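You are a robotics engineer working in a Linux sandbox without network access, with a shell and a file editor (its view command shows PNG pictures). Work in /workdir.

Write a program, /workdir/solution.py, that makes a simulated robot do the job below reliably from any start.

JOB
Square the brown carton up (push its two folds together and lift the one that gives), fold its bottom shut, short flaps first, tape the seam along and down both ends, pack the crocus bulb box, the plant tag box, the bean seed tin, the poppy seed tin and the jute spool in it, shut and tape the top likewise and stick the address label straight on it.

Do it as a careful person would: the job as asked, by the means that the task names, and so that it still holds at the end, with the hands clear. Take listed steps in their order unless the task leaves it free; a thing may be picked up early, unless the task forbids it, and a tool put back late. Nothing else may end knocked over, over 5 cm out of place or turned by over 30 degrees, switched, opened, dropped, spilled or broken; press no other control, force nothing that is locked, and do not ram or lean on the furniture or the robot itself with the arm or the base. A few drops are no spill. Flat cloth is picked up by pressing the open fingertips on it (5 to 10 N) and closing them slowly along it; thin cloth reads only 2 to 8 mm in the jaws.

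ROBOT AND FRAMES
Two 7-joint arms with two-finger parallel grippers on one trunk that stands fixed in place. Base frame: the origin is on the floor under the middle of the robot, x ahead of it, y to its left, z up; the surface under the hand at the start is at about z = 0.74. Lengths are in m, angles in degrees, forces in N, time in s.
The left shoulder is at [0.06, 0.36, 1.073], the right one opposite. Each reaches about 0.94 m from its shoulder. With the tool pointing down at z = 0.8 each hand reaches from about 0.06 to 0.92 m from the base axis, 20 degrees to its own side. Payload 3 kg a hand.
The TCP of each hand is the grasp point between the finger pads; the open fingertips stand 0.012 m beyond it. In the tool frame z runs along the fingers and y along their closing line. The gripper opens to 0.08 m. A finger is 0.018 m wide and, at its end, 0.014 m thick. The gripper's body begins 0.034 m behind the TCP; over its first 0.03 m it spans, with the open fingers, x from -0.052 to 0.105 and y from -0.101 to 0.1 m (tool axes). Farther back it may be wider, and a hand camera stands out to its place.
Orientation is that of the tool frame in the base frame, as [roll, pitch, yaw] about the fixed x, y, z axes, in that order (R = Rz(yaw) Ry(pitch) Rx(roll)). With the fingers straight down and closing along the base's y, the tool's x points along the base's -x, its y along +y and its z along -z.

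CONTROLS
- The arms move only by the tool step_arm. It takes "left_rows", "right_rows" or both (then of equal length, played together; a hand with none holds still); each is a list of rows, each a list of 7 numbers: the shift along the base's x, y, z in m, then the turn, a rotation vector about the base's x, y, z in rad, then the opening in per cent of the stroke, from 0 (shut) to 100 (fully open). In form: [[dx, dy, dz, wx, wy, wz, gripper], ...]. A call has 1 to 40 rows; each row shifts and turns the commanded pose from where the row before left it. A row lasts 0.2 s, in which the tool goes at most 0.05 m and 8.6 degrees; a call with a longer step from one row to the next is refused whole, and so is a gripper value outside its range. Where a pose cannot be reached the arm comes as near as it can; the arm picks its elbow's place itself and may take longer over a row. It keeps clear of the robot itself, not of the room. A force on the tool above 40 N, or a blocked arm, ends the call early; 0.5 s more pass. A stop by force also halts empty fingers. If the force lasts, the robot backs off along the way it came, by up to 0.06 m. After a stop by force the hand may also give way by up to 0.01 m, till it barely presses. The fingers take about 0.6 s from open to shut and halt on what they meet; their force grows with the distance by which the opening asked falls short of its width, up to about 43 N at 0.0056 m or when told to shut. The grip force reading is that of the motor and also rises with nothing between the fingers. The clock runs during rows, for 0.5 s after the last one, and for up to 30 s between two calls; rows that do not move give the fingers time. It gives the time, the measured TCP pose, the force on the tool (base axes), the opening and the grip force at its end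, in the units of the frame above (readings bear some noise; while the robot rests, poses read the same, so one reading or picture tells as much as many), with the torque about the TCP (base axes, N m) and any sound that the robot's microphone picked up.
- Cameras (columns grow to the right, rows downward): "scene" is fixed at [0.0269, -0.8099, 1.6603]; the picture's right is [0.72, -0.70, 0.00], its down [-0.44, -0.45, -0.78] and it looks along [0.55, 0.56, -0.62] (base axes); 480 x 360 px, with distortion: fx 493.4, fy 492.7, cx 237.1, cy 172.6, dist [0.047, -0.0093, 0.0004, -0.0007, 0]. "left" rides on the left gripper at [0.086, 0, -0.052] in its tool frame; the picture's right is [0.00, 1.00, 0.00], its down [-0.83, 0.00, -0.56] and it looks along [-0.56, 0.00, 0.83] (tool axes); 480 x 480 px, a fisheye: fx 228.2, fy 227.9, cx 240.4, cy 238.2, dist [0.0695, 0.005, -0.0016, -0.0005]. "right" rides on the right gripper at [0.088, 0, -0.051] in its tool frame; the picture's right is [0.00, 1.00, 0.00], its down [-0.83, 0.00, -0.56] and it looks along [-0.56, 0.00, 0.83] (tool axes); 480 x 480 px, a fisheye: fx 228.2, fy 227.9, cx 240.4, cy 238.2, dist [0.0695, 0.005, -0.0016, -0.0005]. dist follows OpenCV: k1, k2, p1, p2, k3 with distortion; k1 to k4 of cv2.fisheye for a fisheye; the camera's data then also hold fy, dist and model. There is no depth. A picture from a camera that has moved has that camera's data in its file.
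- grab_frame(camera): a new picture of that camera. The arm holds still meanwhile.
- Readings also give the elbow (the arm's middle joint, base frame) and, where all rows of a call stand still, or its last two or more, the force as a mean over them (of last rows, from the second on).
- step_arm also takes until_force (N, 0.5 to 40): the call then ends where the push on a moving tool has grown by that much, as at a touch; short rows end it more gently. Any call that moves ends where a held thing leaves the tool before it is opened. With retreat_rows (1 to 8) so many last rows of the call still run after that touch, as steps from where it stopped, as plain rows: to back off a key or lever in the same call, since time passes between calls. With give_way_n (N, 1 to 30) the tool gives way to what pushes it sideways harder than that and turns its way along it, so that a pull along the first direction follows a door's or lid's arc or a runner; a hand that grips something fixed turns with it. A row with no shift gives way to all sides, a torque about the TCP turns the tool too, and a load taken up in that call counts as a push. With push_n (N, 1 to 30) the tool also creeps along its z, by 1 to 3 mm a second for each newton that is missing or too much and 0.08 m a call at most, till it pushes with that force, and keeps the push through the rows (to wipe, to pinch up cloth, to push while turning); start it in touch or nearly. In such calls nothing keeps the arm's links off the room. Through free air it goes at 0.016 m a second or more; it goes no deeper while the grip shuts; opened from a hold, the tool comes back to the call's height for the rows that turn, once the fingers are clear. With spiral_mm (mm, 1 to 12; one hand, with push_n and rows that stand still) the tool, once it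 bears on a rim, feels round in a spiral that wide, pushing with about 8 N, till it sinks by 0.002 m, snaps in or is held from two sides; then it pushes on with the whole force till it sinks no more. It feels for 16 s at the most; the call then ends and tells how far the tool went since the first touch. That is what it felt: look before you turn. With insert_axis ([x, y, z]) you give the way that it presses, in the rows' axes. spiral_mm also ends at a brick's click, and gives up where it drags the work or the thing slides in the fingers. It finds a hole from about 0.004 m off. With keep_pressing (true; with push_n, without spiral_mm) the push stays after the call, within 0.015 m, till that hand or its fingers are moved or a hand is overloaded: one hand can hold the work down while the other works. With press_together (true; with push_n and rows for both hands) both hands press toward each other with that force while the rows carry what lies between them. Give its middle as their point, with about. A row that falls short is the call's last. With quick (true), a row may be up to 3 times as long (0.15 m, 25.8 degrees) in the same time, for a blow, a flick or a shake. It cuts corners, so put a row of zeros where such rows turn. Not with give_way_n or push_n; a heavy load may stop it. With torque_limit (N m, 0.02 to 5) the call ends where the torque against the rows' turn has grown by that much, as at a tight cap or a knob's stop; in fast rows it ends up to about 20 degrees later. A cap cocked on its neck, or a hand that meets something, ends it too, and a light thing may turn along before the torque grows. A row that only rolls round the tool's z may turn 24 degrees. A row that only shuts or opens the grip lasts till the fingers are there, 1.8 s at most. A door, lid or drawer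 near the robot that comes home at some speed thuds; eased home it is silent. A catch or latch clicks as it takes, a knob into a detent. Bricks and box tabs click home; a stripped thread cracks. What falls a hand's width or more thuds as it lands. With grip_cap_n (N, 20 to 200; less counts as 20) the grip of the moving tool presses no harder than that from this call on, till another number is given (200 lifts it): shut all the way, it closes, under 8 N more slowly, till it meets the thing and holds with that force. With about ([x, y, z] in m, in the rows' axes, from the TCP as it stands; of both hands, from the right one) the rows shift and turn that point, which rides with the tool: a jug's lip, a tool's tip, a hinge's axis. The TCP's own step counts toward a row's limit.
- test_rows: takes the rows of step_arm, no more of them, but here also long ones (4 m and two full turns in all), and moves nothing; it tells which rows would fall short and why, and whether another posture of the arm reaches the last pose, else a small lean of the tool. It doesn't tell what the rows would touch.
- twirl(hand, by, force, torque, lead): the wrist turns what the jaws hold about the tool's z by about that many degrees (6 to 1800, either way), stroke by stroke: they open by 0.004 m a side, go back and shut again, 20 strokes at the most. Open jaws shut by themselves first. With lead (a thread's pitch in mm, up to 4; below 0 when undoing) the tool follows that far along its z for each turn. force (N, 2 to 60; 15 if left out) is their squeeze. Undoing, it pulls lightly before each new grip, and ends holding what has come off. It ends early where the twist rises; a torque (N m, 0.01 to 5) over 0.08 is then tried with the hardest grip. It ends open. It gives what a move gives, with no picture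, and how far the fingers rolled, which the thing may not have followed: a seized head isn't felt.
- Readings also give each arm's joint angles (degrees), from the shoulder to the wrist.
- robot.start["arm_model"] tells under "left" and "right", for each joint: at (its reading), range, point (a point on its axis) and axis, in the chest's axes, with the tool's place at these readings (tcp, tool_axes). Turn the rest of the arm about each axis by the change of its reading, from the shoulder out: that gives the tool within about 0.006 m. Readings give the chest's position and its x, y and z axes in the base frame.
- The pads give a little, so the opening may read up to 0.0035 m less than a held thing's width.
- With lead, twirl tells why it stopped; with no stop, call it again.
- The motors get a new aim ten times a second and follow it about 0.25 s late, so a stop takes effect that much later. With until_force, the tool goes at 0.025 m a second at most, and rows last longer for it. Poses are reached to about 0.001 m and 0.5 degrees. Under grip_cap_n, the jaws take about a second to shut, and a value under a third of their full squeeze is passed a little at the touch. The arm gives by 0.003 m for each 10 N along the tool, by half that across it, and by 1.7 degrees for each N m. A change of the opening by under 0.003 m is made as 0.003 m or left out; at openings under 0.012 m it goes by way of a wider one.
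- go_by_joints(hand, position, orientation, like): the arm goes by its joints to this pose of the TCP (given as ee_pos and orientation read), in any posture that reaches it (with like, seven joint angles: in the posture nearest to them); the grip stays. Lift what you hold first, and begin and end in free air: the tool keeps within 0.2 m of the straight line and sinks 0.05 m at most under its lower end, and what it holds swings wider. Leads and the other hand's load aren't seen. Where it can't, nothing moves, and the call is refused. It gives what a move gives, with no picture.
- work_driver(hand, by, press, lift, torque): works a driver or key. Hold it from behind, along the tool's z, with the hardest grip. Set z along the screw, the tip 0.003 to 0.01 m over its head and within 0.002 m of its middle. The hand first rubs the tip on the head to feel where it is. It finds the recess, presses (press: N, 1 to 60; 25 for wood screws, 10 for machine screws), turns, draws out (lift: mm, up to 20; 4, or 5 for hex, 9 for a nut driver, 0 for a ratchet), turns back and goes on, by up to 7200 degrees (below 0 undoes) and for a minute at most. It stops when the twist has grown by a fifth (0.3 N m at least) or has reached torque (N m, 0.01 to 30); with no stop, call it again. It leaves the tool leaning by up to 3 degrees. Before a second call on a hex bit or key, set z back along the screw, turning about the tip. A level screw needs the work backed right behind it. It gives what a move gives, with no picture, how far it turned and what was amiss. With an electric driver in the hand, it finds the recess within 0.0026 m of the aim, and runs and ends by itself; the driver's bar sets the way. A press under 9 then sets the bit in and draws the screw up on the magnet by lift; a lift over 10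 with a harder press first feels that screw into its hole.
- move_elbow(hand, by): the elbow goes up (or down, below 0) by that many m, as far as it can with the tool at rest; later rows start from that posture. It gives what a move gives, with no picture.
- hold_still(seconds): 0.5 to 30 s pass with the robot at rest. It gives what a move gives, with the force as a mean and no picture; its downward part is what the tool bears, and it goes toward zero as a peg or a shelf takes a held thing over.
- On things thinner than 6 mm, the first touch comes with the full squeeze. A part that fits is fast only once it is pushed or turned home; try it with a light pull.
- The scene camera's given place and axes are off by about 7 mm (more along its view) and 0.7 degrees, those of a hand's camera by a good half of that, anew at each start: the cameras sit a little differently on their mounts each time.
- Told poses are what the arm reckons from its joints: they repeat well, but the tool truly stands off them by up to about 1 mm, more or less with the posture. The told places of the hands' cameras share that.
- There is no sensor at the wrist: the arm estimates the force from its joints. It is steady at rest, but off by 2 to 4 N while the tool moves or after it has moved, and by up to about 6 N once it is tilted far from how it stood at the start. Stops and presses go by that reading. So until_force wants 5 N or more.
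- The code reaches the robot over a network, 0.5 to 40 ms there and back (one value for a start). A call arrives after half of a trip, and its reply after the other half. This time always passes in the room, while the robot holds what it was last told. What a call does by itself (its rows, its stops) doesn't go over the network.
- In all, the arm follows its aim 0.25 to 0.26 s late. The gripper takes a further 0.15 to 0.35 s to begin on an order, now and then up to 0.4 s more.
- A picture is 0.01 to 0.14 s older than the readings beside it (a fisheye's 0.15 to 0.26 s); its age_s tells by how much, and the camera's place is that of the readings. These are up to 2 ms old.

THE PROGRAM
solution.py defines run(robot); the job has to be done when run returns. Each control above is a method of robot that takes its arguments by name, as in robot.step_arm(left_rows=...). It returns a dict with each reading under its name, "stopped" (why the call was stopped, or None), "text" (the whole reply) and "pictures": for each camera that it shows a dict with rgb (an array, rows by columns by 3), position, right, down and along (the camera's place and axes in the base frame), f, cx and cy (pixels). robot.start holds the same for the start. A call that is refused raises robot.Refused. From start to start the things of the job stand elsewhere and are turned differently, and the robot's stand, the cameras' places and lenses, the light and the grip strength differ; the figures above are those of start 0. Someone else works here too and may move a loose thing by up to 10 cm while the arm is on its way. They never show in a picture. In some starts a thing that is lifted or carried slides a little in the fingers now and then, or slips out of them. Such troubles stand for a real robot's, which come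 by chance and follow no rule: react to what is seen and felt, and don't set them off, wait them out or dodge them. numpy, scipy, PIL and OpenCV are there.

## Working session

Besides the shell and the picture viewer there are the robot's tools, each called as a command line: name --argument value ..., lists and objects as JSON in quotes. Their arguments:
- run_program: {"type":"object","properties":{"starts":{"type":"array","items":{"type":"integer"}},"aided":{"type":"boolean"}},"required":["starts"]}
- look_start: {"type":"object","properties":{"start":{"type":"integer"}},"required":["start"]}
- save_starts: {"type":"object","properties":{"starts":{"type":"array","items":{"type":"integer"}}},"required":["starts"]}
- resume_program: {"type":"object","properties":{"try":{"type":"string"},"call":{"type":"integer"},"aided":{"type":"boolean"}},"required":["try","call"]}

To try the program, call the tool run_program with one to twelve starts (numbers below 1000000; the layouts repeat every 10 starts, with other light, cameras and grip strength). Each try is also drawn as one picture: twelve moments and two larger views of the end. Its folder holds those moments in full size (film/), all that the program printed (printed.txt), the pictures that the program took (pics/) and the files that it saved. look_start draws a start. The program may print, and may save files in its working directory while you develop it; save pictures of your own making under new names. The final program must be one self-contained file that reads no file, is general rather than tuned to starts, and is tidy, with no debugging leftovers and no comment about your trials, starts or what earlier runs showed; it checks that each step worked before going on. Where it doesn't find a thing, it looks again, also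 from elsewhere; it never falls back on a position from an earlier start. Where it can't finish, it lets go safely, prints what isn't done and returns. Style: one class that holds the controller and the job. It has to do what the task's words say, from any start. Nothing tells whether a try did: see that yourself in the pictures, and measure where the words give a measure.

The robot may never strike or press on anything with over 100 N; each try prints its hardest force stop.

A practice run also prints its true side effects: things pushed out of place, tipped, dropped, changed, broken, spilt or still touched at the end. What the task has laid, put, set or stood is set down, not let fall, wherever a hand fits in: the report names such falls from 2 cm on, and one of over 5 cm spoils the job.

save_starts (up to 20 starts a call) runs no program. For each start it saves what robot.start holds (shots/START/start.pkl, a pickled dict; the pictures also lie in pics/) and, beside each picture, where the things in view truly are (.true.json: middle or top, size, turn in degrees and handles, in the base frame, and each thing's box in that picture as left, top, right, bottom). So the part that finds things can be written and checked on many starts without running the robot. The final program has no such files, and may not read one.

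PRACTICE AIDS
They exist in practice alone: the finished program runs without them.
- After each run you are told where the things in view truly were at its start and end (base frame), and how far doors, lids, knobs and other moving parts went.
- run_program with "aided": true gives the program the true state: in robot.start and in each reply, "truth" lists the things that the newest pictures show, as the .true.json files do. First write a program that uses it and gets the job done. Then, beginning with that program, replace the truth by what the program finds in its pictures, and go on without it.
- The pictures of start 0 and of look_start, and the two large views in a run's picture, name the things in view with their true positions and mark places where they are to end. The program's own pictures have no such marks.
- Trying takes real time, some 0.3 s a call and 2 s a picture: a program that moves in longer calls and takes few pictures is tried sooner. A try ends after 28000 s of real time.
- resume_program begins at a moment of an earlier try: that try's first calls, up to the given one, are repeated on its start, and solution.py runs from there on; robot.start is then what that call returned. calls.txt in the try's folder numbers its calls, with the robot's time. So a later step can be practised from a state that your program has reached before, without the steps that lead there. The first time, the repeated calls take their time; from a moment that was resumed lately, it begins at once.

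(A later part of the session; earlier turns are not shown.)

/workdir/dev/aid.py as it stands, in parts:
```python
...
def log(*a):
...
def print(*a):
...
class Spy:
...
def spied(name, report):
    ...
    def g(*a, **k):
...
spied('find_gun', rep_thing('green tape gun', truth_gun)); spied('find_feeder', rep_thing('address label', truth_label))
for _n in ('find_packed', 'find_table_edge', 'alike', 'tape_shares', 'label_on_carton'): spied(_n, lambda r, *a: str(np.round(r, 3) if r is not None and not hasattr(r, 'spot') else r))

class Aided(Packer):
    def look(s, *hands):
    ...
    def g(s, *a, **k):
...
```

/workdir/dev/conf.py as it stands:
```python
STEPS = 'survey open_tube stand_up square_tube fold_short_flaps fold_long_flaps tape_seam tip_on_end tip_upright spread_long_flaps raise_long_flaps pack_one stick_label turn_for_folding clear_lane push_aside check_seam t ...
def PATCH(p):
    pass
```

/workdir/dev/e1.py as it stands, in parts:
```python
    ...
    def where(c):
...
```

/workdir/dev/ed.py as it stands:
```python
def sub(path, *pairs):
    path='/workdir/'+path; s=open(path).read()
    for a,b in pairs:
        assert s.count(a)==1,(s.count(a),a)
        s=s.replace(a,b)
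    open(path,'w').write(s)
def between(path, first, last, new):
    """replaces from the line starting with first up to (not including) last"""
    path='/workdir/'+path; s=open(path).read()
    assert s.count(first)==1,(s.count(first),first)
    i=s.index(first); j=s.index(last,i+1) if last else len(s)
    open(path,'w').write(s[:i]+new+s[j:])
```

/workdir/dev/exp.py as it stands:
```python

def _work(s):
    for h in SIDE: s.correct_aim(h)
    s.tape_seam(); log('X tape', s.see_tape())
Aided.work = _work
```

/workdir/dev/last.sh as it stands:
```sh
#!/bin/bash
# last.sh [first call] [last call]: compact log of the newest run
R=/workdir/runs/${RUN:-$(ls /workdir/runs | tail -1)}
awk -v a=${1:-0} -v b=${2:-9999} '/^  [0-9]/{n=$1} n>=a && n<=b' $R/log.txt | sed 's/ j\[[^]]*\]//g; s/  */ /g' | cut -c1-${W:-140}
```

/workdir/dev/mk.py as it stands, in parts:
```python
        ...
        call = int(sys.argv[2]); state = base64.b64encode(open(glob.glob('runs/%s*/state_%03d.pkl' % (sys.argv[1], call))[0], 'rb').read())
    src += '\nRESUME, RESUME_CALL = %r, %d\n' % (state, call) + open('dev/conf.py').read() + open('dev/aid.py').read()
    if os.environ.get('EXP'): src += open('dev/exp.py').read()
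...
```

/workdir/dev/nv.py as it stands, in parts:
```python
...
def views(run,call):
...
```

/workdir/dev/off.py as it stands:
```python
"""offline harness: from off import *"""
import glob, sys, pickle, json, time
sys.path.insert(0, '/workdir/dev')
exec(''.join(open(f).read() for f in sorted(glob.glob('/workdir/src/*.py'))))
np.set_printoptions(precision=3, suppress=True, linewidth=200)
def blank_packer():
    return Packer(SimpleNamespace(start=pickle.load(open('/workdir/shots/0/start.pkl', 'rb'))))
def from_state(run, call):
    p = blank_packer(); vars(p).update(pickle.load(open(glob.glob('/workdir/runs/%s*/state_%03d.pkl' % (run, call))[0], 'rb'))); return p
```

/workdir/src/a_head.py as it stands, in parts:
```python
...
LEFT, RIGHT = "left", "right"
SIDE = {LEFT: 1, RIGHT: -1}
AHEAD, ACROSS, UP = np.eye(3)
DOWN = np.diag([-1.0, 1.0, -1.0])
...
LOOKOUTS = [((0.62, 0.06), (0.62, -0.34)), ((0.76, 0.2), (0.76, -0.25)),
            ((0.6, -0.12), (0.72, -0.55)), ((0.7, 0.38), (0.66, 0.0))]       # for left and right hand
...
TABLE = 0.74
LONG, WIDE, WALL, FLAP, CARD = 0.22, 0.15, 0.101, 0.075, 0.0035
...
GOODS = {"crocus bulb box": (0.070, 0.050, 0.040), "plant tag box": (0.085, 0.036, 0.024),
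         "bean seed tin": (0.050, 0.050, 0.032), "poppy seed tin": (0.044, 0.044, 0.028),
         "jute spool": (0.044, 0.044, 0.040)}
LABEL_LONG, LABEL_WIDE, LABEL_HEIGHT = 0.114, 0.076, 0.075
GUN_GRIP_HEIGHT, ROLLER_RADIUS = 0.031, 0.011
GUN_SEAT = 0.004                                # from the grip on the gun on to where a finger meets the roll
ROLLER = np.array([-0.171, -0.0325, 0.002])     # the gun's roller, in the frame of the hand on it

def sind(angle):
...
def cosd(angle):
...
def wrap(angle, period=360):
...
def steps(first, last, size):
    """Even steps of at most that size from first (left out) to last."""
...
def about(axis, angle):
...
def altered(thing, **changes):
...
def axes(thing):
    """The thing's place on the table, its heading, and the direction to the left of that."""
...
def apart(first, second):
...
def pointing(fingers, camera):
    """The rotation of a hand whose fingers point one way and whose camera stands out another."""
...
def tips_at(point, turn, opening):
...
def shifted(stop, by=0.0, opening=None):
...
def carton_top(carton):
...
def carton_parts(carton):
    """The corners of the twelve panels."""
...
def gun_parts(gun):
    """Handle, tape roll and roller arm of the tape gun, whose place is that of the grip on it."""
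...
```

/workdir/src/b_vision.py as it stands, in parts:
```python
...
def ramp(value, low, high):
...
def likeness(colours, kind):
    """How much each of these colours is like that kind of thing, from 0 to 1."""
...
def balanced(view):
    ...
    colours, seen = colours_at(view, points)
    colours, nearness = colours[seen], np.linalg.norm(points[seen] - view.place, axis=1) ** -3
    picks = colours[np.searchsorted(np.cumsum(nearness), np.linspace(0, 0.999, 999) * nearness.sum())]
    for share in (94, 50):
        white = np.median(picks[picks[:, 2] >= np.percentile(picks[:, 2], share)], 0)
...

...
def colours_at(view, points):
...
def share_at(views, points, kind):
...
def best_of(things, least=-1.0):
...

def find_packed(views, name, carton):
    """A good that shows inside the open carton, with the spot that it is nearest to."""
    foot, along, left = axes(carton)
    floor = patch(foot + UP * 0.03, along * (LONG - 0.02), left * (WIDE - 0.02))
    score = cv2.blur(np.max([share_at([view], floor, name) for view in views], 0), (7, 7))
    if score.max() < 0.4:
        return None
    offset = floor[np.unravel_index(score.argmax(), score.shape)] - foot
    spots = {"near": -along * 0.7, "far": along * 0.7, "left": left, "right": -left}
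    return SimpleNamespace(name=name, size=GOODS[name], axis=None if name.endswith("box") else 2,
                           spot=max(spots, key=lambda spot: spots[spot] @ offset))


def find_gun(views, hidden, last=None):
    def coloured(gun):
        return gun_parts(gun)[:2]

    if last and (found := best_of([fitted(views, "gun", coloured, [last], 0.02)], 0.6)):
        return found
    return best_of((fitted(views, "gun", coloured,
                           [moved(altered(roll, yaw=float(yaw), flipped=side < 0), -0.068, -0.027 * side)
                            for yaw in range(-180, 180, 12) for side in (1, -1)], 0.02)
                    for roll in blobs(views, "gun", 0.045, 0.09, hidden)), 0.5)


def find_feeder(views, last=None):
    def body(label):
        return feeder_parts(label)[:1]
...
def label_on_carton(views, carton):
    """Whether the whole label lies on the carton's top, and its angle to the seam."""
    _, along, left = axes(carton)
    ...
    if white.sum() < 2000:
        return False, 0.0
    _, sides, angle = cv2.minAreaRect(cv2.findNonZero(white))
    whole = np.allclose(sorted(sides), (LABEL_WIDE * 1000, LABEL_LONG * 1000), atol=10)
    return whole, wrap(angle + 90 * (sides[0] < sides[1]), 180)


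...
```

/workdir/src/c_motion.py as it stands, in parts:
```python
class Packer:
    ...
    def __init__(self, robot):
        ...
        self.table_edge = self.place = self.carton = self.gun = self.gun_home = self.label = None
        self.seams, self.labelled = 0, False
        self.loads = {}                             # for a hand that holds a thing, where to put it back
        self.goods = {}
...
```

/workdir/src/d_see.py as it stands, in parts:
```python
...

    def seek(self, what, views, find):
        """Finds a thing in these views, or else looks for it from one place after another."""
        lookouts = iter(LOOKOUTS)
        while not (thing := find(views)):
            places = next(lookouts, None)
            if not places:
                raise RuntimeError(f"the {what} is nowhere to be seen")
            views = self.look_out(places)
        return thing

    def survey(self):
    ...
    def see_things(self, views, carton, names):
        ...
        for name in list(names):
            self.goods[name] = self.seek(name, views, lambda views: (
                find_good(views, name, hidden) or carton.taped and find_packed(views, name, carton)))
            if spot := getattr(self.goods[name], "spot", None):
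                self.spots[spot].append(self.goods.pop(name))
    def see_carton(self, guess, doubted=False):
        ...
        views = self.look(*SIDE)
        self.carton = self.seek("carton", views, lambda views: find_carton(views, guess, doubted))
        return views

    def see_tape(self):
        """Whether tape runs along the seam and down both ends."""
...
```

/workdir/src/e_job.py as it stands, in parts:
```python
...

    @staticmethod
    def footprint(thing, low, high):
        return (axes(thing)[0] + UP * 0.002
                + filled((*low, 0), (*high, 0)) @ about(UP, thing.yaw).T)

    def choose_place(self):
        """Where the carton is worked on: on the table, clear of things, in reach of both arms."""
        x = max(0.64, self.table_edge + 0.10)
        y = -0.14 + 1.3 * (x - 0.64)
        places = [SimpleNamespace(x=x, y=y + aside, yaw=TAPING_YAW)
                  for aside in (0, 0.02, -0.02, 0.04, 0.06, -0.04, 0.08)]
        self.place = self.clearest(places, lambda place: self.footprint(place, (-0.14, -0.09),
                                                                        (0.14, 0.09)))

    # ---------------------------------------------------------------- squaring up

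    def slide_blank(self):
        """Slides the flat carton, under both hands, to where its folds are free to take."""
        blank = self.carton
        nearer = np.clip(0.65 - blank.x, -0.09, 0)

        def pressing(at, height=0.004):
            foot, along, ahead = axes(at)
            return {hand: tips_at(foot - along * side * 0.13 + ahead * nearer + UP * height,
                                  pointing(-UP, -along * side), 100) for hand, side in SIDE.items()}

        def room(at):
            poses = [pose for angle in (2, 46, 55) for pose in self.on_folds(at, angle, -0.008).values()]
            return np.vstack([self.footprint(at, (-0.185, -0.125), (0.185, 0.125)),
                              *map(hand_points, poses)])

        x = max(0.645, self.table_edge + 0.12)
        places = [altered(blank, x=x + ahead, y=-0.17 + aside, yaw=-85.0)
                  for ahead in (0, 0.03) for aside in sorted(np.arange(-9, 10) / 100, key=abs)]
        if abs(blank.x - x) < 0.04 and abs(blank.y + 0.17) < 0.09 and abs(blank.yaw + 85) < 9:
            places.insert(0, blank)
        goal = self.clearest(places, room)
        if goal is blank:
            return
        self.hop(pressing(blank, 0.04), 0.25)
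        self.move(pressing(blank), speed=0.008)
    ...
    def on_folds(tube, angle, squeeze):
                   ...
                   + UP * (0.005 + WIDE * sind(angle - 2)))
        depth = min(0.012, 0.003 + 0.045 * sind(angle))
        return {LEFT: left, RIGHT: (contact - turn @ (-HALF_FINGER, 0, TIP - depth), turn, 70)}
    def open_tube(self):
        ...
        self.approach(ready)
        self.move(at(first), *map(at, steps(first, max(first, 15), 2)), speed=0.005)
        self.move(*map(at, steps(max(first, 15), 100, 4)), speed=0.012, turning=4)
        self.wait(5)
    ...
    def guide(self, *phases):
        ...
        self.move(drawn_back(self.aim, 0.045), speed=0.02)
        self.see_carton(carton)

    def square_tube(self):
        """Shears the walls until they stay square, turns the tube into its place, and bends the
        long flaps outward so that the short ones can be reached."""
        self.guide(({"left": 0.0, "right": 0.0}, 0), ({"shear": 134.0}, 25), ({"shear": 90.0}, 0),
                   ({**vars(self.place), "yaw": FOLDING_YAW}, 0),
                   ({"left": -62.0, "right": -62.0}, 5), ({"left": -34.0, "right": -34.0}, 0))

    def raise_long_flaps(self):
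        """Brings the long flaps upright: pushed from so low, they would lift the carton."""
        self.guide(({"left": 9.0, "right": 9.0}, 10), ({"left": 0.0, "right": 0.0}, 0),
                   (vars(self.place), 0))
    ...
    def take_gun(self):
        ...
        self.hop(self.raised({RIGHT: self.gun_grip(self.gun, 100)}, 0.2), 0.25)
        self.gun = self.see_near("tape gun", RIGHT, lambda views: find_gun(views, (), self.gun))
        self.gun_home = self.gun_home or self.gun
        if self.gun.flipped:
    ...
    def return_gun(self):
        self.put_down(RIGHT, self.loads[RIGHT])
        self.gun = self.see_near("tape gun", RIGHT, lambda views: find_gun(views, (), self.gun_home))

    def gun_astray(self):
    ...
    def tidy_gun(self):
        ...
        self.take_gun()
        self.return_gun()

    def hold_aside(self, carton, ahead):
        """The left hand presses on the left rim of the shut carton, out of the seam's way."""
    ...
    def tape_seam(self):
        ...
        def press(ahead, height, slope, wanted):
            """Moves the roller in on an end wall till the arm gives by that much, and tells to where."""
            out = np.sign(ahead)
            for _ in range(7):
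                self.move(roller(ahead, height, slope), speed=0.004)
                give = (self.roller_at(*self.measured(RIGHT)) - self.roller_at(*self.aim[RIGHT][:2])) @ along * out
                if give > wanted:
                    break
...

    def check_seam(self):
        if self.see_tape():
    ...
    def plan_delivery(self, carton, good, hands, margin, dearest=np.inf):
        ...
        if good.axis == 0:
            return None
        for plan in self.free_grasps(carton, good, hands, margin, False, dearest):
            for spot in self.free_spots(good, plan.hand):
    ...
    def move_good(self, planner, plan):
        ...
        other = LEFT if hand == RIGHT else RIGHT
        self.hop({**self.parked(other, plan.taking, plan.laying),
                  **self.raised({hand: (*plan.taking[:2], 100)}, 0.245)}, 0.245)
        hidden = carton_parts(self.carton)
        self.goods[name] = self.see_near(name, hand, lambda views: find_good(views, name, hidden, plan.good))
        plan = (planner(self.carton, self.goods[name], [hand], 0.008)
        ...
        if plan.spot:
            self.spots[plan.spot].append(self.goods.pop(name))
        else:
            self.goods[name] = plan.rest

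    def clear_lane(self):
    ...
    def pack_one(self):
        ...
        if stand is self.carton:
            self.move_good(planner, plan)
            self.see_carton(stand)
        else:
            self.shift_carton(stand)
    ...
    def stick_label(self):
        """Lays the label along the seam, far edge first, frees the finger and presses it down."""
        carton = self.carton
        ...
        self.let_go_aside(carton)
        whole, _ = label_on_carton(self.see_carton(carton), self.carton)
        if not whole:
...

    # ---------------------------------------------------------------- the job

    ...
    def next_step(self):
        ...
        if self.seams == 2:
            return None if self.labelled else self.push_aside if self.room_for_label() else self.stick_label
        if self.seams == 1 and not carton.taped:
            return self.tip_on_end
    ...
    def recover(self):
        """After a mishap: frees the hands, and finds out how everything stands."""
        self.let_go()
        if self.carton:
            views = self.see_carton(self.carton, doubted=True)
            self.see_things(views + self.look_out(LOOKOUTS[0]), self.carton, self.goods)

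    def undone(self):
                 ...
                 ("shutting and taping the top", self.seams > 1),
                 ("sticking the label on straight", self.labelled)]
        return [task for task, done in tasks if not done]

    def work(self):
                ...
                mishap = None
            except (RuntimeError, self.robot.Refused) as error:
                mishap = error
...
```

View /workdir/v/m.png

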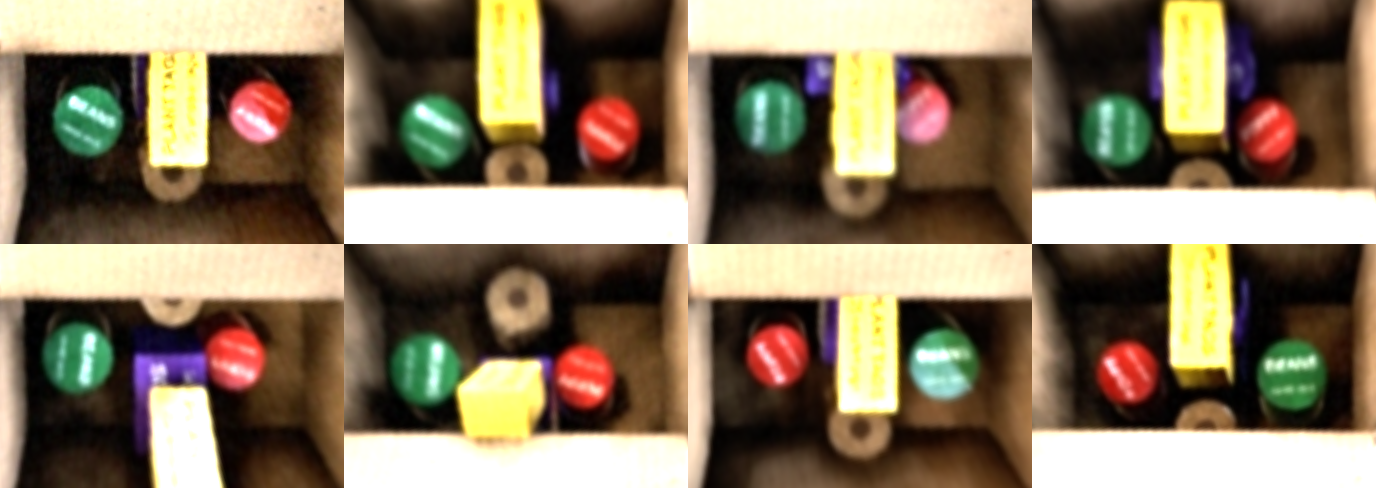

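```bash
cd /workdir/dev; cat > t_packed.py <<'E'
from nv import *
import re
def score(views, name, carton):
    foot, along, left = axes(carton)
    points = patch(foot + UP * 0.04, along * (LONG + 0.06), left * (WIDE + 0.06))
    score = 0
    for view in views:
        colours, seen = colours_at(view, points)
        share = likeness(colours, name) * seen
        if name == "jute spool":
            light = cv2.morphologyEx(np.log(colours[..., 0] + 0.02), cv2.MORPH_TOPHAT, cv2.getStructuringElement(cv2.MORPH_ELLIPSE, (19, 19)))
            share *= ramp(light, 0.3, 0.6)
        score = np.maximum(score, cv2.blur(share, (9, 9)))
    inner=score[17:-17,17:-17]; i=np.unravel_index(inner.argmax(),inner.shape); o=points[17:-17,17:-17][i]-foot
    return inner.max(), round(o@along,3), round(o@left,3)
res={}
for s in (21,25,26,27,28,29):
    run='076_start%d'%s; L=open('/workdir/runs/%s/log.txt'%run).read(); prev=set()
    for n in map(int,re.findall(r'STEP (?:pack_one|turn_for_folding) call (\d+)',L)):
        V=views(run,n)
        if len(V)<2: continue
        p=from_state(run,n); ins={g.name:k for k in p.spots for g in p.spots[k]}
        for name in GOODS:
            r=score(V,name,p.carton); kind='new' if name in ins and name not in prev else 'in' if name in ins else 'out'
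            res.setdefault((name[:5],kind),[]).append(r[0])
            if name=='jute spool' and (kind=='new' or r[0]>0.4 and kind=='out'): print(s,n,kind,ins.get(name),np.round(r,3))
        prev=set(ins)
for k in sorted(res): print(k,len(res[k]),'%.2f..%.2f'%(min(res[k]),max(res[k])))
E
python3 t_packed.py
```

```text
21 215 out None [ 0.969 -0.051  0.034]
21 231 out None [ 0.996 -0.054  0.034]
21 247 out None [ 0.891 -0.057  0.04 ]
21 263 out None [0.909 0.074 0.034]
21 279 new right [0.957 0.069 0.034]
25 204 out None [ 0.952 -0.069  0.024]
25 220 out None [ 0.973 -0.063  0.031]
25 236 out None [ 0.723 -0.057  0.037]
25 252 new right [ 0.797 -0.012 -0.055]
26 204 out None [ 0.883 -0.06   0.007]
26 220 out None [ 0.717 -0.06   0.01 ]
26 236 out None [ 0.746 -0.054 -0.034]
26 252 out None [ 0.724 -0.051 -0.031]
26 268 new left [ 1.    -0.009  0.046]
27 176 out None [ 0.468 -0.051  0.037]
27 192 out None [ 0.943 -0.069  0.022]
27 208 out None [ 0.923 -0.057  0.031]
27 224 out None [ 0.824 -0.057  0.037]
27 240 out None [0.737 0.077 0.031]
27 256 new right [ 0.995 -0.006 -0.052]
28 182 out None [ 0.474 -0.057  0.001]
28 198 out None [ 0.96  -0.054  0.031]
28 214 out None [ 0.956 -0.057  0.028]
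28 230 out None [ 0.854 -0.048  0.037]
28 246 new right [ 0.862 -0.069  0.037]
29 168 out None [ 0.988 -0.039  0.036]
29 184 out None [ 0.876 -0.054  0.001]
29 200 out None [ 0.883 -0.039  0.037]
29 216 out None [0.992 0.054 0.034]
29 232 new right [ 1.    -0.009 -0.037]
('bean ', 'in') 11 1.00..1.00
('bean ', 'new') 6 0.92..1.00
('bean ', 'out') 20 0.00..0.05
('crocu', 'in') 22 0.44..1.00
('crocu', 'new') 5 1.00..1.00
('crocu', 'out') 10 0.00..0.01
('jute ', 'in') 4 0.79..0.92
('jute ', 'new') 6 0.80..1.00
('jute ', 'out') 27 0.18..1.00
('plant', 'in') 20 1.00..1.00
('plant', 'new') 6 1.00..1.00
('plant', 'out') 11 0.00..0.05
('poppy', 'in') 7 0.99..1.00
('poppy', 'new') 6 1.00..1.00
('poppy', 'out') 24 0.06..0.28
```

```bash
cd /workdir/dev; python3 - <<'E'
s=open('t_packed.py').read()
i=s.index('def score'); j=s.index('res={}')
s=s[:i]+'''def score(views, name, carton):
    foot, along, left = axes(carton)
    points = patch(foot + UP * 0.045, along * (LONG + 0.03), left * (WIDE + 0.03), 0.002)
    radii = np.hypot(*np.mgrid[-9:10, -9:10]) * 0.002
    score = 0
    for view in views:
        colours, seen = colours_at(view, points)
        share = likeness(colours, name) * seen
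        if name == "jute spool":
            light = np.log(colours[..., 0] + 0.02)
            ring = cv2.erode(light, np.uint8(abs(radii - 0.014) < 0.001))
            score = np.maximum(score, (ring - cv2.blur(light, (3, 3))) * (cv2.blur(share,(15,15))>0.6))
        else: score = np.maximum(score, cv2.blur(share, (13, 13)))
    inner=score[17:-17,17:-17]; i=np.unravel_index(inner.argmax(),inner.shape); o=points[17:-17,17:-17][i]-foot
    return inner.max(), round(o@along,3), round(o@left,3)
'''+s[j:].replace('r[0]>0.4','r[0]>0.15')
open('t_packed.py','w').write(s)
E
python3 t_packed.py
```

```text
21 199 out None [ 0.716  0.089 -0.052]
21 215 out None [ 0.925 -0.038  0.052]
21 231 out None [0.601 0.032 0.041]
21 247 out None [ 0.828 -0.038  0.054]
21 263 out None [ 0.641 -0.037  0.054]
21 279 new right [ 0.769  0.    -0.039]
25 188 out None [ 0.397 -0.091 -0.03 ]
25 204 out None [ 0.571 -0.045  0.039]
25 220 out None [0.51  0.036 0.039]
25 236 out None [ 0.304 -0.062 -0.048]
25 252 new right [ 0.644 -0.002 -0.046]
26 188 out None [ 0.579 -0.091 -0.033]
26 204 out None [ 0.89   0.035 -0.033]
26 220 out None [ 0.267 -0.042 -0.043]
26 236 out None [ 0.467  0.037 -0.033]
26 252 out None [0.377 0.06  0.029]
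26 268 new left [0.362 0.001 0.048]
27 176 out None [ 0.296 -0.067 -0.05 ]
27 192 out None [0.767 0.041 0.042]
27 208 out None [ 0.396 -0.046  0.039]
27 224 out None [ 0.321  0.091 -0.052]
27 240 out None [ 0.162 -0.062 -0.048]
27 256 new right [ 0.704 -0.    -0.046]
28 182 out None [ 0.423 -0.069  0.039]
28 198 out None [ 0.838 -0.036  0.03 ]
28 214 out None [0.679 0.034 0.039]
28 230 out None [ 0.612 -0.038  0.054]
28 246 new right [ 0.665 -0.002 -0.045]
29 168 out None [ 0.464 -0.071 -0.052]
29 184 out None [0.43  0.022 0.031]
29 200 out None [0.521 0.023 0.032]
29 216 out None [ 0.444 -0.075 -0.048]
29 232 new right [ 0.651  0.002 -0.048]
('bean ', 'in') 11 1.00..1.00
('bean ', 'new') 6 0.94..1.00
('bean ', 'out') 20 0.00..0.05
('crocu', 'in') 22 0.44..1.00
('crocu', 'new') 5 1.00..1.00
('crocu', 'out') 10 0.00..0.00
('jute ', 'in') 4 0.57..0.70
('jute ', 'new') 6 0.36..0.77
('jute ', 'out') 27 0.16..0.92
('plant', 'in') 20 1.00..1.00
('plant', 'new') 6 1.00..1.00
('plant', 'out') 11 0.00..0.05
('poppy', 'in') 7 0.99..1.00
('poppy', 'new') 6 1.00..1.00
('poppy', 'out') 24 0.05..0.28
```

```bash
cd /workdir/dev; python3 - <<'E'
s=open('t_packed.py').read()
s=s.replace('''ring = cv2.erode(light, np.uint8(abs(radii - 0.014) < 0.001))''','''k = np.uint8(abs(radii - 0.013) < 0.0013); ring = 1.5 * cv2.erode(light, k) - 0.5 * cv2.dilate(light, k)''').replace('r[0]>0.15','r[0]>0.1')
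open('t_packed.py','w').write(s)
E
python3 t_packed.py | grep -vE "^\('(bean|croc|plan|popp)"
```

```text
21 279 new right [ 0.185  0.    -0.039]
25 252 new right [ 0.068 -0.002 -0.048]
26 268 new left [0.152 0.001 0.048]
27 192 out None [0.316 0.041 0.042]
27 256 new right [ 0.562 -0.002 -0.048]
28 246 new right [ 0.297  0.    -0.048]
29 232 new right [ 0.475  0.002 -0.05 ]
('jute ', 'in') 4 0.00..0.35
('jute ', 'new') 6 0.07..0.56
('jute ', 'out') 27 0.00..0.32
```

```bash
cd /workdir; python3 - <<'E'
import re,glob,numpy as np
for f in sorted(glob.glob('runs/076_*/log.txt')):
    last={}; held=None; out=[]
    for l in open(f):
        m=re.match(r'SEE (\d+) (good \w+|gun|feeder|blank|calibration)[^(]*\(([-\d.]+),([-\d.]+)',l)
        if m:
            k=m[2]; p=np.array([float(m[3]),float(m[4])])
            if k in last and np.linalg.norm(p-last[k])>0.012: out.append('%s@%s %s->%s'%(k,m[1],last[k],p))
            last[k]=p
    print(f[9:16],out)
E
sed -n '/STEP clear_lane call 9/,/STEP recover/p' runs/076_start23/log.txt | sed 's/ j\[[^]]*\]//g' | cut -c1-150 | head -24
```

```text
start20 ['gun@367 [ 0.709 -0.554]->[ 0.678 -0.634]']
start21 ['good poppy@47 [ 0.881 -0.036]->[ 0.76  -0.619]']
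start22 []
start23 ['good jute@15 [ 0.892 -0.13 ]->[ 0.861 -0.176]']
start24 []
start25 ['good plant@206 [ 0.826 -0.049]->[ 0.577 -0.468]', 'good poppy@270 [0.716 0.178]->[0.698 0.161]']
start26 ['good crocus@190 [ 0.869 -0.008]->[ 0.662 -0.527]', 'good jute@254 [ 0.836 -0.17 ]->[ 0.573 -0.529]']
start27 ['good jute@242 [ 0.893 -0.156]->[ 0.663 -0.439]']
start28 ['good jute@232 [0.581 0.054]->[0.616 0.279]', 'good bean@264 [0.898 0.137]->[0.77  0.159]']
start29 []
STEP clear_lane call 9
GOOD jute spool right None 5
  10 move_good:1500 t23 l [640,230,1060] F[-1,-2,0] w80.0 | r [890,-129,985] F[-1,1,-1] w80.0 
SEE 11 good jute s (0.892,-0.130,0) m0.92 err -3,-0 0s
  12 move_good:1508 t26 r [888,-129,825] F[-1,0,0] w80.0 
STEP clear_lane call 13
GOOD jute spool right None 5
  14 move_good:1500 t28 l [640,231,1061] F[0,1,0] w80.0 | r [888,-129,985] F[-2,-1,0] w80.0 
SEE 15 good jute s (0.861,-0.176,0) m0.75 err -4,-2 0s
  16 move_good:1508 t36 r [861,-176,826] F[-2,1,0] w80.0 
  18 move_good:1513 t37 r [865,-175,816] F[-2,1,0] w68.0 
  19 approach:777 t39 r [865,-175,777] F[-2,0,0] w68.0 
  20 take:782 t41 r [865,-175,777] F[-3,0,1] w43.7 
  21 put_down:847 t42 r [865,-174,806] F[-1,0,0] w43.7 
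  22 put_down:848 t44 r [847,-219,981] F[-2,0,0] w23.9 !! ['heard: thud', 'stopped in row 8 (right hand): the held thing left the tool; the commanded 
MISHAP a move ended early (stopped in row 8 (right hand): the held thing left the tool; the comma [('clear_lane', 1524), ('move_good', 1791), ('move_g
PRINT clear lane: a move ended early (stopped in row 8 (right hand): the held thing left the tool; the commanded pose is now the measured one)
STEP recover call 22
```

```bash
cd /workdir/dev; python3 - <<'E'
from ed import *
sub('src/a_head.py',
 ("GUN_SEAT = 0.004                                # from the grip on the gun on to where a finger meets the roll\n" if False else "GUN_SEAT = 0.004  ","GUN_SEAT = 0.004  "))
s=open('/workdir/src/a_head.py').read()
i=s.index('GUN_GRIP_HEIGHT, ROLLER_RADIUS'); j=s.index('ROLLER = np')
s=s[:i]+'''GUN_GRIP_HEIGHT = 0.031
GUN_BUTT, GUN_SEAT, GUN_NOSE = -0.105, 0.004, 0.187     # along the gun, from its handle's front end
'''+s[j:]
open('/workdir/src/a_head.py','w').write(s)

sub('src/b_vision.py',
 ('''    colours, nearness = colours[seen], np.linalg.norm(points[seen] - view.place, axis=1) ** -3
    picks = colours[np.searchsorted(np.cumsum(nearness), np.linspace(0, 0.999, 999) * nearness.sum())]
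''','''    weights = (np.linalg.norm(points - view.place, axis=2) ** -3 * np.where(points[..., 0] < 0.88, 1, 0.001))[seen]
    picks = colours[seen][np.searchsorted(np.cumsum(weights), np.linspace(0, 0.999, 999) * weights.sum())]
'''))
between('src/b_vision.py','def find_packed(','def find_gun(','''def find_packed(views, name, carton):
    """A good that shows inside the open carton, with the spot that it is nearest to. The spool has
    the card's own colour, and shows by its dark hole."""
    foot, along, left = axes(carton)
    points = patch(foot + UP * 0.045, along * (LONG + 0.03), left * (WIDE + 0.03), 0.002)
    ring = np.uint8(abs(np.hypot(*np.mgrid[-8:9, -8:9]) - 7) < 0.5)
    score = 0
    for view in views:
        share = cv2.blur(share_at([view], points, name), (13, 13))
        if name == "jute spool":
            light = np.log(colours_at(view, points)[0][..., 0] + 0.02)
            share *= 4 * (cv2.erode(light, ring) - cv2.blur(light, (3, 3)))
        score = np.maximum(score, share[17:-17, 17:-17])
    if score.max() < 0.5:
        return None
    offset = points[17:-17, 17:-17][np.unravel_index(score.argmax(), score.shape)] - foot
    spots = {"near": -along * 0.7, "far": along * 0.7, "left": left, "right": -left}
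    return SimpleNamespace(name=name, size=GOODS[name], axis=None if name.endswith("box") else 2,
                           spot=max(spots, key=lambda spot: spots[spot] @ offset))


def gun_colours(gun):
    """The parts of the gun that are green or orange."""
    return gun_parts(gun)[:2]


''')
sub('src/b_vision.py',
 ('''    def coloured(gun):
        return gun_parts(gun)[:2]

    if last and (found := best_of([fitted(views, "gun", coloured, [last], 0.02)], 0.6)):''','''    if last and (found := best_of([fitted(views, "gun", gun_colours, [last], 0.02)], 0.6)):'''),
 ('''fitted(views, "gun", coloured,
''','''fitted(views, "gun", gun_colours,
'''),
 ('''    """Whether the whole label lies on the carton's top, and its angle to the seam."""''','''    """The label's angle to the seam, or None unless all of it lies on the carton's top."""'''),
 ('''        return False, 0.0
''','''        return None
'''),
 ('''    return whole, wrap(angle + 90 * (sides[0] < sides[1]), 180)
''','''    return wrap(angle + 90 * (sides[0] < sides[1]), 180) if whole else None
'''))

sub('src/c_motion.py',
 ('''        self.seams, self.labelled = 0, False
''','''        self.seams, self.label_angle, self.label_pressed = 0, None, False
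'''))
sub('src/d_see.py',
 ('''    def seek(self, what, views, find):
        """Finds a thing in these views, or else looks for it from one place after another."""
        lookouts = iter(LOOKOUTS)
        while not (thing := find(views)):
            places = next(lookouts, None)
            if not places:
                raise RuntimeError(f"the {what} is nowhere to be seen")
            views = self.look_out(places)
        return thing
''','''    def seek(self, what, views, find, otherwise=None):
        """Finds a thing in these views, or else looks for it from one place after another."""
        found = map(find, itertools.chain([views], map(self.look_out, LOOKOUTS)))
        if thing := next(filter(None, found), otherwise):
            return thing
        raise RuntimeError(f"the {what} is nowhere to be seen")
'''),
 ('''            self.goods[name] = self.seek(name, views, lambda views: (
                find_good(views, name, hidden) or carton.taped and find_packed(views, name, carton)))
''','''            self.goods[name] = self.seek(name, views, lambda views: find_good(views, name, hidden),
                                         carton.taped and find_packed(views[:2], name, carton))
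'''),
 ('''        self.carton = self.seek("carton", views, lambda views: find_carton(views, guess, doubted))
''','''        self.carton = self.seek("carton", views, lambda views: find_carton(views, guess, doubted))
        if self.seams == 2:
            self.label_angle = label_on_carton(views, self.carton)
'''))

sub('src/e_job.py',
 ("min(0.012, 0.003 + 0.045 * sind(angle))","min(0.012, 0.0012 + 0.055 * sind(angle))"),
 ('''        self.move(at(first), *map(at, steps(first, max(first, 15), 2)), speed=0.005)
''','''        self.move(at(first), speed=0.005)
        if first < 10 and (self.force(RIGHT) - self.force(LEFT)) @ axes(tube)[1] < 16:
            raise RuntimeError("the carton's folds are not between the hands")
        self.move(at(first), *map(at, steps(first, max(first, 15), 2)), speed=0.005)
'''),
 ('''            """Moves the roller in on an end wall till the arm gives by that much, and tells to where."""
''','''            """Moves the roller in on an end wall till the arm gives by that much, or the fingers
            begin to be pried apart. Tells how far ahead it is aimed then."""
'''),
 ('''            out = np.sign(ahead)
''','''            out, widest = np.sign(ahead), self.width(RIGHT) + 0.00055
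'''),
 ("if give > wanted:","if give > wanted or self.width(RIGHT) > widest:"),
 ('''            self.spots[plan.spot].append(self.goods.pop(name))
        else:
            self.goods[name] = plan.rest
''','''            views = self.see_carton(self.carton)
            if find_good(views, name, hidden) or not find_packed(views, name, self.carton):
                raise RuntimeError(f"the {name} is not in the carton")
            self.spots[plan.spot].append(self.goods.pop(name))
        else:
            self.goods[name] = plan.rest
'''),
 ('''            self.move_good(planner, plan)
            self.see_carton(stand)
''','''            self.move_good(planner, plan)
'''),
 ('''        self.hop({**self.parked(other, plan.taking, plan.laying),
                  **self.raised({hand: (*plan.taking[:2], 100)}, 0.245)}, 0.245)
        hidden = carton_parts(self.carton)
''','''        self.hop({**self.parked(other, plan.taking, plan.laying),
                  **self.raised({hand: (*plan.taking[:2], 100)}, 0.245)}, 0.245)
        hidden = carton_parts(self.carton) + gun_parts(self.gun)
'''),
 ('''"""Lays the label along the seam, far edge first, frees the finger and presses it down."""''','''"""Lays the label along the seam, far edge first, and pins it while the finger comes free."""'''),
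 ('''            return None if self.labelled else self.push_aside if self.room_for_label() else self.stick_label
''','''            if self.label_angle is None:
                return self.push_aside if self.room_for_label() else self.stick_label
            return None if self.label_pressed else self.press_label
'''),
 ('''("sticking the label on straight", self.labelled)]''','''("sticking the label on straight",
                  self.label_pressed and self.label_angle is not None and abs(self.label_angle) < 8),
                 ("putting the tape gun back", not self.gun_astray())]'''),
 ('''            except (RuntimeError, self.robot.Refused) as error:''','''            except Exception as error:'''),
 ('''                self.let_go()
            print("Not done: " + "; ".join(self.undone() or ["putting the tape gun back"]))
''','''                self.let_go()
        if undone := self.undone():
            print("Not done: " + "; ".join(undone))
'''))
between('src/e_job.py','''        whole, _ = label_on_carton(self.see_carton(carton), self.carton)''','''    # ---------------------------------------------------------------- the job''','''        self.see_carton(carton)

    def press_label(self):
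        top, along = carton_top(self.carton), axes(self.carton)[1]
        for opening, ahead in itertools.product((8, 55), (0.0, 0.04, -0.04)):
            touching = {RIGHT: tips_at(top + along * ahead, pointing(-UP, -along), opening)}
            self.hop({**self.parked(LEFT), **shifted(touching, UP * 0.008)}, top[2] - TABLE + 0.035, 0.025)
            self.move(shifted(touching, -UP * 0.004), speed=0.002, until_force=12)
        self.label_pressed = True
        self.see_carton(self.carton)

''')
between('src/e_job.py','''    @staticmethod
    def gun_grip(''','''    def hold_aside(''','''    @staticmethod
    def on_gun(gun, ahead, opening, spin=0, pitch=0.0, slope=0.0):
        """The right hand on the handle, pitched toward the gun's nose, about which the gun is raised
        to that slope."""
        foot, along, left = axes(gun)
        place = foot + along * GUN_NOSE + (GUN_NOSE - ahead) * (UP * sind(slope) - along * cosd(slope))
        return {RIGHT: (place + UP * GUN_GRIP_HEIGHT, about(left, -pitch) @ about(UP, gun.yaw + spin) @ DOWN, opening)}

    @staticmethod
    def roller_at(place, turn):
        return place + turn @ ROLLER

    def reach_for_gun(self, ahead, spin=0, pitch=0.0):
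        """Brings the open fingers down round the handle, looking at it twice on the way."""
        self.hop(self.raised(self.on_gun(self.gun, 0, 100, spin), 0.2), 0.25)
        self.gun = self.see_near("tape gun", RIGHT, lambda views: find_gun(views, (), self.gun))
        self.travel(shifted(self.on_gun(self.gun, 0, 100, spin), UP * 0.06))
        near = fitted(self.look(RIGHT), "gun", gun_colours, [self.gun], 0.012)
        if near.match < 0.3 or apart(near, self.gun) > 0.01:
            raise RuntimeError("the tape gun is no longer where it was")
        taking = self.on_gun(self.gun, ahead, 70, spin, pitch)
        self.travel(shifted(taking, UP * 0.04))
        self.approach(taking)

    def take_gun(self):
        """Takes the handle with one finger up against the roll, which keeps the gun from twisting."""
        self.reach_for_gun(GUN_SEAT - 0.008)
        self.gun_home = self.gun_home or self.gun
        self.grip(34, RIGHT)
        self.move(self.on_gun(self.gun, GUN_SEAT + 0.003, 34), speed=0.003)
        self.take("tape gun's handle", 0.018, 0.027, RIGHT)
        self.loads.update(self.on_gun(self.gun_home, GUN_SEAT, 0))

    def see_gun(self, guess):
        self.gun = self.see_near("tape gun", RIGHT, lambda views: find_gun(views, (), guess))

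    def gun_astray(self):
        gun, home = self.gun, self.gun_home
        return home and (gun.flipped or apart(gun, home) > 0.025 or abs(wrap(gun.yaw - home.yaw)) > 15)

    def tidy_gun(self):
        """Lays a gun that has fallen back in its place. One that lies the wrong way up is lifted by
        its butt till it hangs, and swung down the other way."""
        spin = 0 if abs(wrap(self.gun.yaw - 70)) < 125 else 180
        last = (spin + 180 * self.gun.flipped) % 360
        home = altered(self.gun_home, yaw=min(self.gun_home.yaw, 15.0)) if last else self.gun_home
        self.travel(self.parked(LEFT, self.on_gun(self.gun, 0, 0)[RIGHT]))
        if self.gun.flipped:
            self.reach_for_gun(GUN_BUTT, spin, 22)
            self.take("tape gun's handle", 0.018, 0.027, RIGHT, force=20)
            self.move(*(self.on_gun(self.gun, GUN_BUTT, 0, spin, 22, slope) for slope in steps(0, 70, 7)), speed=0.015)
            self.hop(shifted(self.on_gun(home, GUN_BUTT, 0, last, 50, 77), UP * 0.02), 0.42, 0.025)
            self.move(*(self.on_gun(home, GUN_BUTT, 0, last, slope * 0.65, slope) for slope in steps(77, 7, 7)), speed=0.012)
            self.move(self.on_gun(home, GUN_BUTT, 0, last), speed=0.004, until_force=14)
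            self.grip(45, RIGHT)
            self.hop(self.raised(self.on_gun(home, 0, 100, last), 0.24), 0.1)
        else:
            self.reach_for_gun(GUN_SEAT - 0.008, spin)
            self.take("tape gun's handle", 0.018, 0.027, RIGHT)
            self.loads.update(self.on_gun(home, GUN_SEAT - 0.008, 0, last))
            self.put_down(RIGHT, self.loads[RIGHT])
        self.see_gun(home)

''')
sub('src/e_job.py',
 ('''        self.return_gun()
        self.see_carton(self.carton, doubted=True)''','''        self.put_down(RIGHT, self.loads[RIGHT])
        self.see_gun(self.gun_home)
        self.see_carton(self.carton, doubted=True)'''),
 ('''        self.gun = self.see_near("tape gun", RIGHT, lambda views: find_gun(views, (), self.gun))
        self.travel(shifted(self.on_gun''','''        self.see_gun(self.gun)
        self.travel(shifted(self.on_gun'''))
sub('dev/conf.py',('check_seam','check_seam press_label'))
sub('dev/aid.py',("for _n in ('find_packed',","spied('fitted', lambda r, views, kind, model, guesses, slack, *a: slack == 0.012 and len(views) == 1 and '%s m%.2f d%.0f' % (kind[:6], r.match, 1000 * apart(r, guesses[0])))\nfor _n in ('find_packed',"),
 ("str(np.round(r, 3) if r is not None and not hasattr(r, 'spot') else r)","str(np.round(r, 3) if r is not None and not hasattr(r, 'spot') else r and r.spot)"))
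open('exp.py','w').write('''
def _work(s):
    for h in SIDE: s.correct_aim(h)
    s.gun_home = s.gun
    import builtins
    real = s.see_gun
    # first turn it the wrong way up, by pretending that it is
    s.travel(s.parked(LEFT))
    s.reach_for_gun(GUN_BUTT, 180 * (s.gun.yaw < 15), 22); spin = 180 * (s.gun.yaw < 15); last = 180 - spin
    s.take('h', 0.018, 0.027, RIGHT, force=20); home = altered(s.gun, yaw=10.0, x=0.72, y=-0.58)
    s.move(*(s.on_gun(s.gun, GUN_BUTT, 0, spin, 22, slope) for slope in steps(0, 70, 7)), speed=0.015); s.robot.grab_frame(camera='scene')
    s.hop(shifted(s.on_gun(home, GUN_BUTT, 0, last, 50, 77), UP * 0.02), 0.42, 0.025); s.robot.grab_frame(camera='scene')
    s.move(*(s.on_gun(home, GUN_BUTT, 0, last, slope * 0.65, slope) for slope in steps(77, 7, 7)), speed=0.012); s.robot.grab_frame(camera='scene')
    s.move(s.on_gun(home, GUN_BUTT, 0, last), speed=0.004, until_force=14)
    s.grip(45, RIGHT); s.hop(s.raised(s.on_gun(home, 0, 100, last), 0.24), 0.1)
    s.see_gun(altered(home, flipped=True))
    for i in range(3):
        if s.gun_astray(): s.tidy_gun()
Aided.work = _work
''')
E
cd ..; grep -n 'ROLLER_RADIUS\|labelled\|return_gun\|gun_grip' src/*.py; EXP=1 python3 dev/mk.py 076_start20 92; python3 -m pyflakes solution.py 2>&1 | head
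```

```text
python3.13: No module named pyflakes
```

resume_program --try "076_start20" --call 92 --aided true

```text
start 20: the program ran to its end; ended at 250 s after 8 calls; force stops 0; side effects: none; picture: runs/083_start20/film.png
truly, at the start (base frame, m): brown carton middle [0.654, -0.068, 0.742], turned -94.0 degrees; crocus bulb box middle [0.714, 0.325, 0.76], turned -13.0 degrees; brown carton inside top [0.61, -0.065, 0.818], turned -94.0 degrees; plant tag box middle [0.835, 0.181, 0.752], turned -32.0 degrees; bean seed tin middle [0.621, 0.165, 0.756], turned -88.0 degrees; poppy seed tin middle [0.894, 0.074, 0.754], turned -84.0 degrees; jute spool middle [0.742, 0.123, 0.76], turned 45.0 degrees; address label middle [0.91, -0.312, 0.815], turned -73.0 degrees; brown carton back wall middle [0.643, -0.218, 0.751], turned to 178.0 degrees (shut 90.0, open 0.0); brown carton back bottom flap middle [0.554, -0.211, 0.751], turned to 0.0 degrees (shut 90.0, open 0.0); brown carton right wall middle [0.64, -0.253, 0.744], turned to 2.0 degrees (shut 90.0, open 0.0); brown carton right bottom flap middle [0.555, -0.246, 0.744], turned to -0.0 degrees (shut 90.0, open 0.0); brown carton back top flap middle [0.731, -0.224, 0.751], turned to 0.0 degrees (shut 90.0, open 0.0); brown carton right top flap middle [0.725, -0.259, 0.744], turned to -0.0 degrees (shut 90.0, open 0.0); brown carton front bottom flap middle [0.565, -0.062, 0.742], turned to 0.0 degrees (shut 90.0, open 0.0); brown carton left wall middle [0.657, -0.033, 0.748], turned to 2.0 degrees (shut 90.0, open 0.0)
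truly, at the end (base frame, m): brown carton middle [0.614, -0.214, 0.866], turned -16.0 degrees; crocus bulb box middle [0.714, 0.325, 0.76], turned -13.0 degrees; brown carton inside top [0.635, -0.141, 0.911], turned -16.0 degrees; plant tag box middle [0.835, 0.181, 0.752], turned -32.0 degrees; bean seed tin middle [0.621, 0.165, 0.756], turned -88.0 degrees; poppy seed tin middle [0.894, 0.074, 0.754], turned -84.0 degrees; jute spool middle [0.742, 0.123, 0.76], turned 45.0 degrees; address label middle [0.91, -0.312, 0.815], turned -73.0 degrees; green tape gun middle [0.729, -0.527, 0.769], turned 24.0 degrees; brown carton back bottom flap middle [0.654, -0.098, 0.94], turned to 53.1 degrees (shut 90.0, open 0.0); label feeder middle [0.935, -0.305, 0.777], turned -73.0 degrees; brown carton back wall middle [0.662, -0.068, 0.866], turned to 92.5 degrees (shut 90.0, open 0.0); brown carton front top flap middle [0.615, -0.214, 0.778], turned to 1.1 degrees (shut 90.0, open 0.0); brown carton left bottom flap middle [0.567, -0.123, 0.912], turned to 91.7 degrees (shut 90.0, open 0.0); brown carton right wall middle [0.746, -0.172, 0.866], turned to 87.5 degrees (shut 90.0, open 0.0); brown carton right top flap middle [0.746, -0.172, 0.782], turned to 0.1 degrees (shut 90.0, open 0.0)
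truly, parts that move: brown carton back wall turns from 90 (shut) to 0 (open) degrees: 178 at the start, 92.5 to 178 on the way, 92.5 at the end; brown carton back bottom flap turns from 90 (shut) to 0 (open) degrees: 0 at the start, 0 to 53.1 on the way, 53.1 at the end; brown carton right wall turns from 90 (shut) to 0 (open) degrees: 2 at the start, 2 to 87.5 on the way, 87.5 at the end; brown carton right bottom flap turns from 90 (shut) to 0 (open) degrees: -0 at the start, -0 to 88.8 on the way, 88.8 at the end; brown carton back top flap turns from 90 (shut) to 0 (open) degrees: 0 at the start, 0 to 0.7 on the way, 0.7 at the end; brown carton right top flap turns from 90 (shut) to 0 (open) degrees: -0 at the start, -0 to 0.1 on the way, 0.1 at the end; brown carton front bottom flap turns from 90 (shut) to 0 (open) degrees: 0 at the start, 0 to 53.1 on the way, 53.1 at the end; brown carton left wall turns from 90 (shut) to 0 (open) degrees: 2 at the start, 2 to 87.5 on the way, 87.5 at the end
```

```bash
cd /workdir; dev/last.sh | head -60; python3 dev/pk.py 3 runs/$(ls runs | tail -1)/pics/*scene.png
```

```text
 93 _work:1883 t245 l [640,220,1060] F[0,0,-1] w79.8/0 
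 94 reach_for_gun:1204 t248 r [710,-555,939] F[2,-2,1] w79.7/0 
SEE 95 gun (0.709,-0.554,24) m0.77 err 1,1,0 0s
 96 reach_for_gun:1206 t250 r [708,-554,830] F[1,0,0] w79.7/0 
EXC File "solution.py", line 1884, in _work
 s.reach_for_gun(GUN_BUTT, 180 * (s.gun.yaw < 15), 22); spin = 180 * (s.gun.yaw < 15); last = 180 - spin
 ~~~~~~~~~~~~~~~^^^^^^^^^^^^^^^^^^^^^^^^^^^^^^^^^^^^^^
 File "solution.py", line 1207, in reach_for_gun
 near = fitted(self.look(RIGHT), "gun", gun_colours, [self.gun], 0.012)
 ~~~~~~~~~^^^^^^^
 File "solution.py", line 1838, in look
 kind = next(x.name for x in st[::-1] if x.name in STEPS + ['see_carton', 'see_tape', 'see_near', 'look_out'])
StopIteration

END 100
```

```bash
cd /workdir/dev; python3 - <<'E'
from ed import *
sub('dev/aid.py',("'see_near', 'look_out'])","'see_near', 'look_out', 'reach_for_gun', 'run'])"))
sub('src/e_job.py',('''        self.see_gun(self.gun)
''','''        flipped = self.gun.flipped
        self.see_gun(self.gun)
'''),("if near.match < 0.3 or apart(near, self.gun) > 0.01:","if near.match < 0.3 or apart(near, self.gun) > 0.01 or near.flipped != flipped:"))
E
cd ..; EXP=1 python3 dev/mk.py 076_start20 92
```

```text
(no output)
```

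resume_program --try "076_start20" --call 92 --aided true

```text
start 20: the program ran to its end; ended at 298 s after 30 calls; force stops 0; side effects: none; picture: runs/084_start20/film.png
truly, at the start (base frame, m): brown carton middle [0.654, -0.068, 0.742], turned -94.0 degrees; crocus bulb box middle [0.714, 0.325, 0.76], turned -13.0 degrees; brown carton inside top [0.61, -0.065, 0.818], turned -94.0 degrees; plant tag box middle [0.835, 0.181, 0.752], turned -32.0 degrees; bean seed tin middle [0.621, 0.165, 0.756], turned -88.0 degrees; poppy seed tin middle [0.894, 0.074, 0.754], turned -84.0 degrees; jute spool middle [0.742, 0.123, 0.76], turned 45.0 degrees; address label middle [0.91, -0.312, 0.815], turned -73.0 degrees; brown carton back wall middle [0.643, -0.218, 0.751], turned to 178.0 degrees (shut 90.0, open 0.0); brown carton back bottom flap middle [0.554, -0.211, 0.751], turned to 0.0 degrees (shut 90.0, open 0.0); brown carton right wall middle [0.64, -0.253, 0.744], turned to 2.0 degrees (shut 90.0, open 0.0); brown carton right bottom flap middle [0.555, -0.246, 0.744], turned to -0.0 degrees (shut 90.0, open 0.0); brown carton back top flap middle [0.731, -0.224, 0.751], turned to 0.0 degrees (shut 90.0, open 0.0); brown carton right top flap middle [0.725, -0.259, 0.744], turned to -0.0 degrees (shut 90.0, open 0.0); brown carton front bottom flap middle [0.565, -0.062, 0.742], turned to 0.0 degrees (shut 90.0, open 0.0); brown carton left wall middle [0.657, -0.033, 0.748], turned to 2.0 degrees (shut 90.0, open 0.0)
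truly, at the end (base frame, m): brown carton middle [0.614, -0.214, 0.866], turned -16.0 degrees; crocus bulb box middle [0.714, 0.325, 0.76], turned -13.0 degrees; brown carton inside top [0.635, -0.141, 0.911], turned -16.0 degrees; plant tag box middle [0.835, 0.181, 0.752], turned -32.0 degrees; bean seed tin middle [0.621, 0.165, 0.756], turned -88.0 degrees; poppy seed tin middle [0.894, 0.074, 0.754], turned -84.0 degrees; jute spool middle [0.742, 0.123, 0.76], turned 45.0 degrees; address label middle [0.91, -0.312, 0.815], turned -73.0 degrees; green tape gun middle [0.756, -0.576, 0.767], turned 12.0 degrees; brown carton back bottom flap middle [0.654, -0.098, 0.94], turned to 53.1 degrees (shut 90.0, open 0.0); brown carton back wall middle [0.662, -0.068, 0.866], turned to 92.5 degrees (shut 90.0, open 0.0); brown carton left bottom flap middle [0.567, -0.123, 0.912], turned to 91.7 degrees (shut 90.0, open 0.0); brown carton front top flap middle [0.615, -0.214, 0.778], turned to 1.1 degrees (shut 90.0, open 0.0); brown carton left wall middle [0.531, -0.111, 0.866], turned to 87.5 degrees (shut 90.0, open 0.0); brown carton back top flap middle [0.662, -0.069, 0.778], turned to 0.7 degrees (shut 90.0, open 0.0); brown carton right bottom flap middle [0.71, -0.16, 0.914], turned to 88.8 degrees (shut 90.0, open 0.0)
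truly, parts that move: brown carton back wall turns from 90 (shut) to 0 (open) degrees: 178 at the start, 92.5 to 178 on the way, 92.5 at the end; brown carton back bottom flap turns from 90 (shut) to 0 (open) degrees: 0 at the start, 0 to 53.1 on the way, 53.1 at the end; brown carton right wall turns from 90 (shut) to 0 (open) degrees: 2 at the start, 2 to 87.5 on the way, 87.5 at the end; brown carton right bottom flap turns from 90 (shut) to 0 (open) degrees: -0 at the start, -0 to 88.8 on the way, 88.8 at the end; brown carton back top flap turns from 90 (shut) to 0 (open) degrees: 0 at the start, 0 to 0.7 on the way, 0.7 at the end; brown carton right top flap turns from 90 (shut) to 0 (open) degrees: -0 at the start, -0 to 0.1 on the way, 0.1 at the end; brown carton front bottom flap turns from 90 (shut) to 0 (open) degrees: 0 at the start, 0 to 53.1 on the way, 53.1 at the end; brown carton left wall turns from 90 (shut) to 0 (open) degrees: 2 at the start, 2 to 87.5 on the way, 87.5 at the end
```

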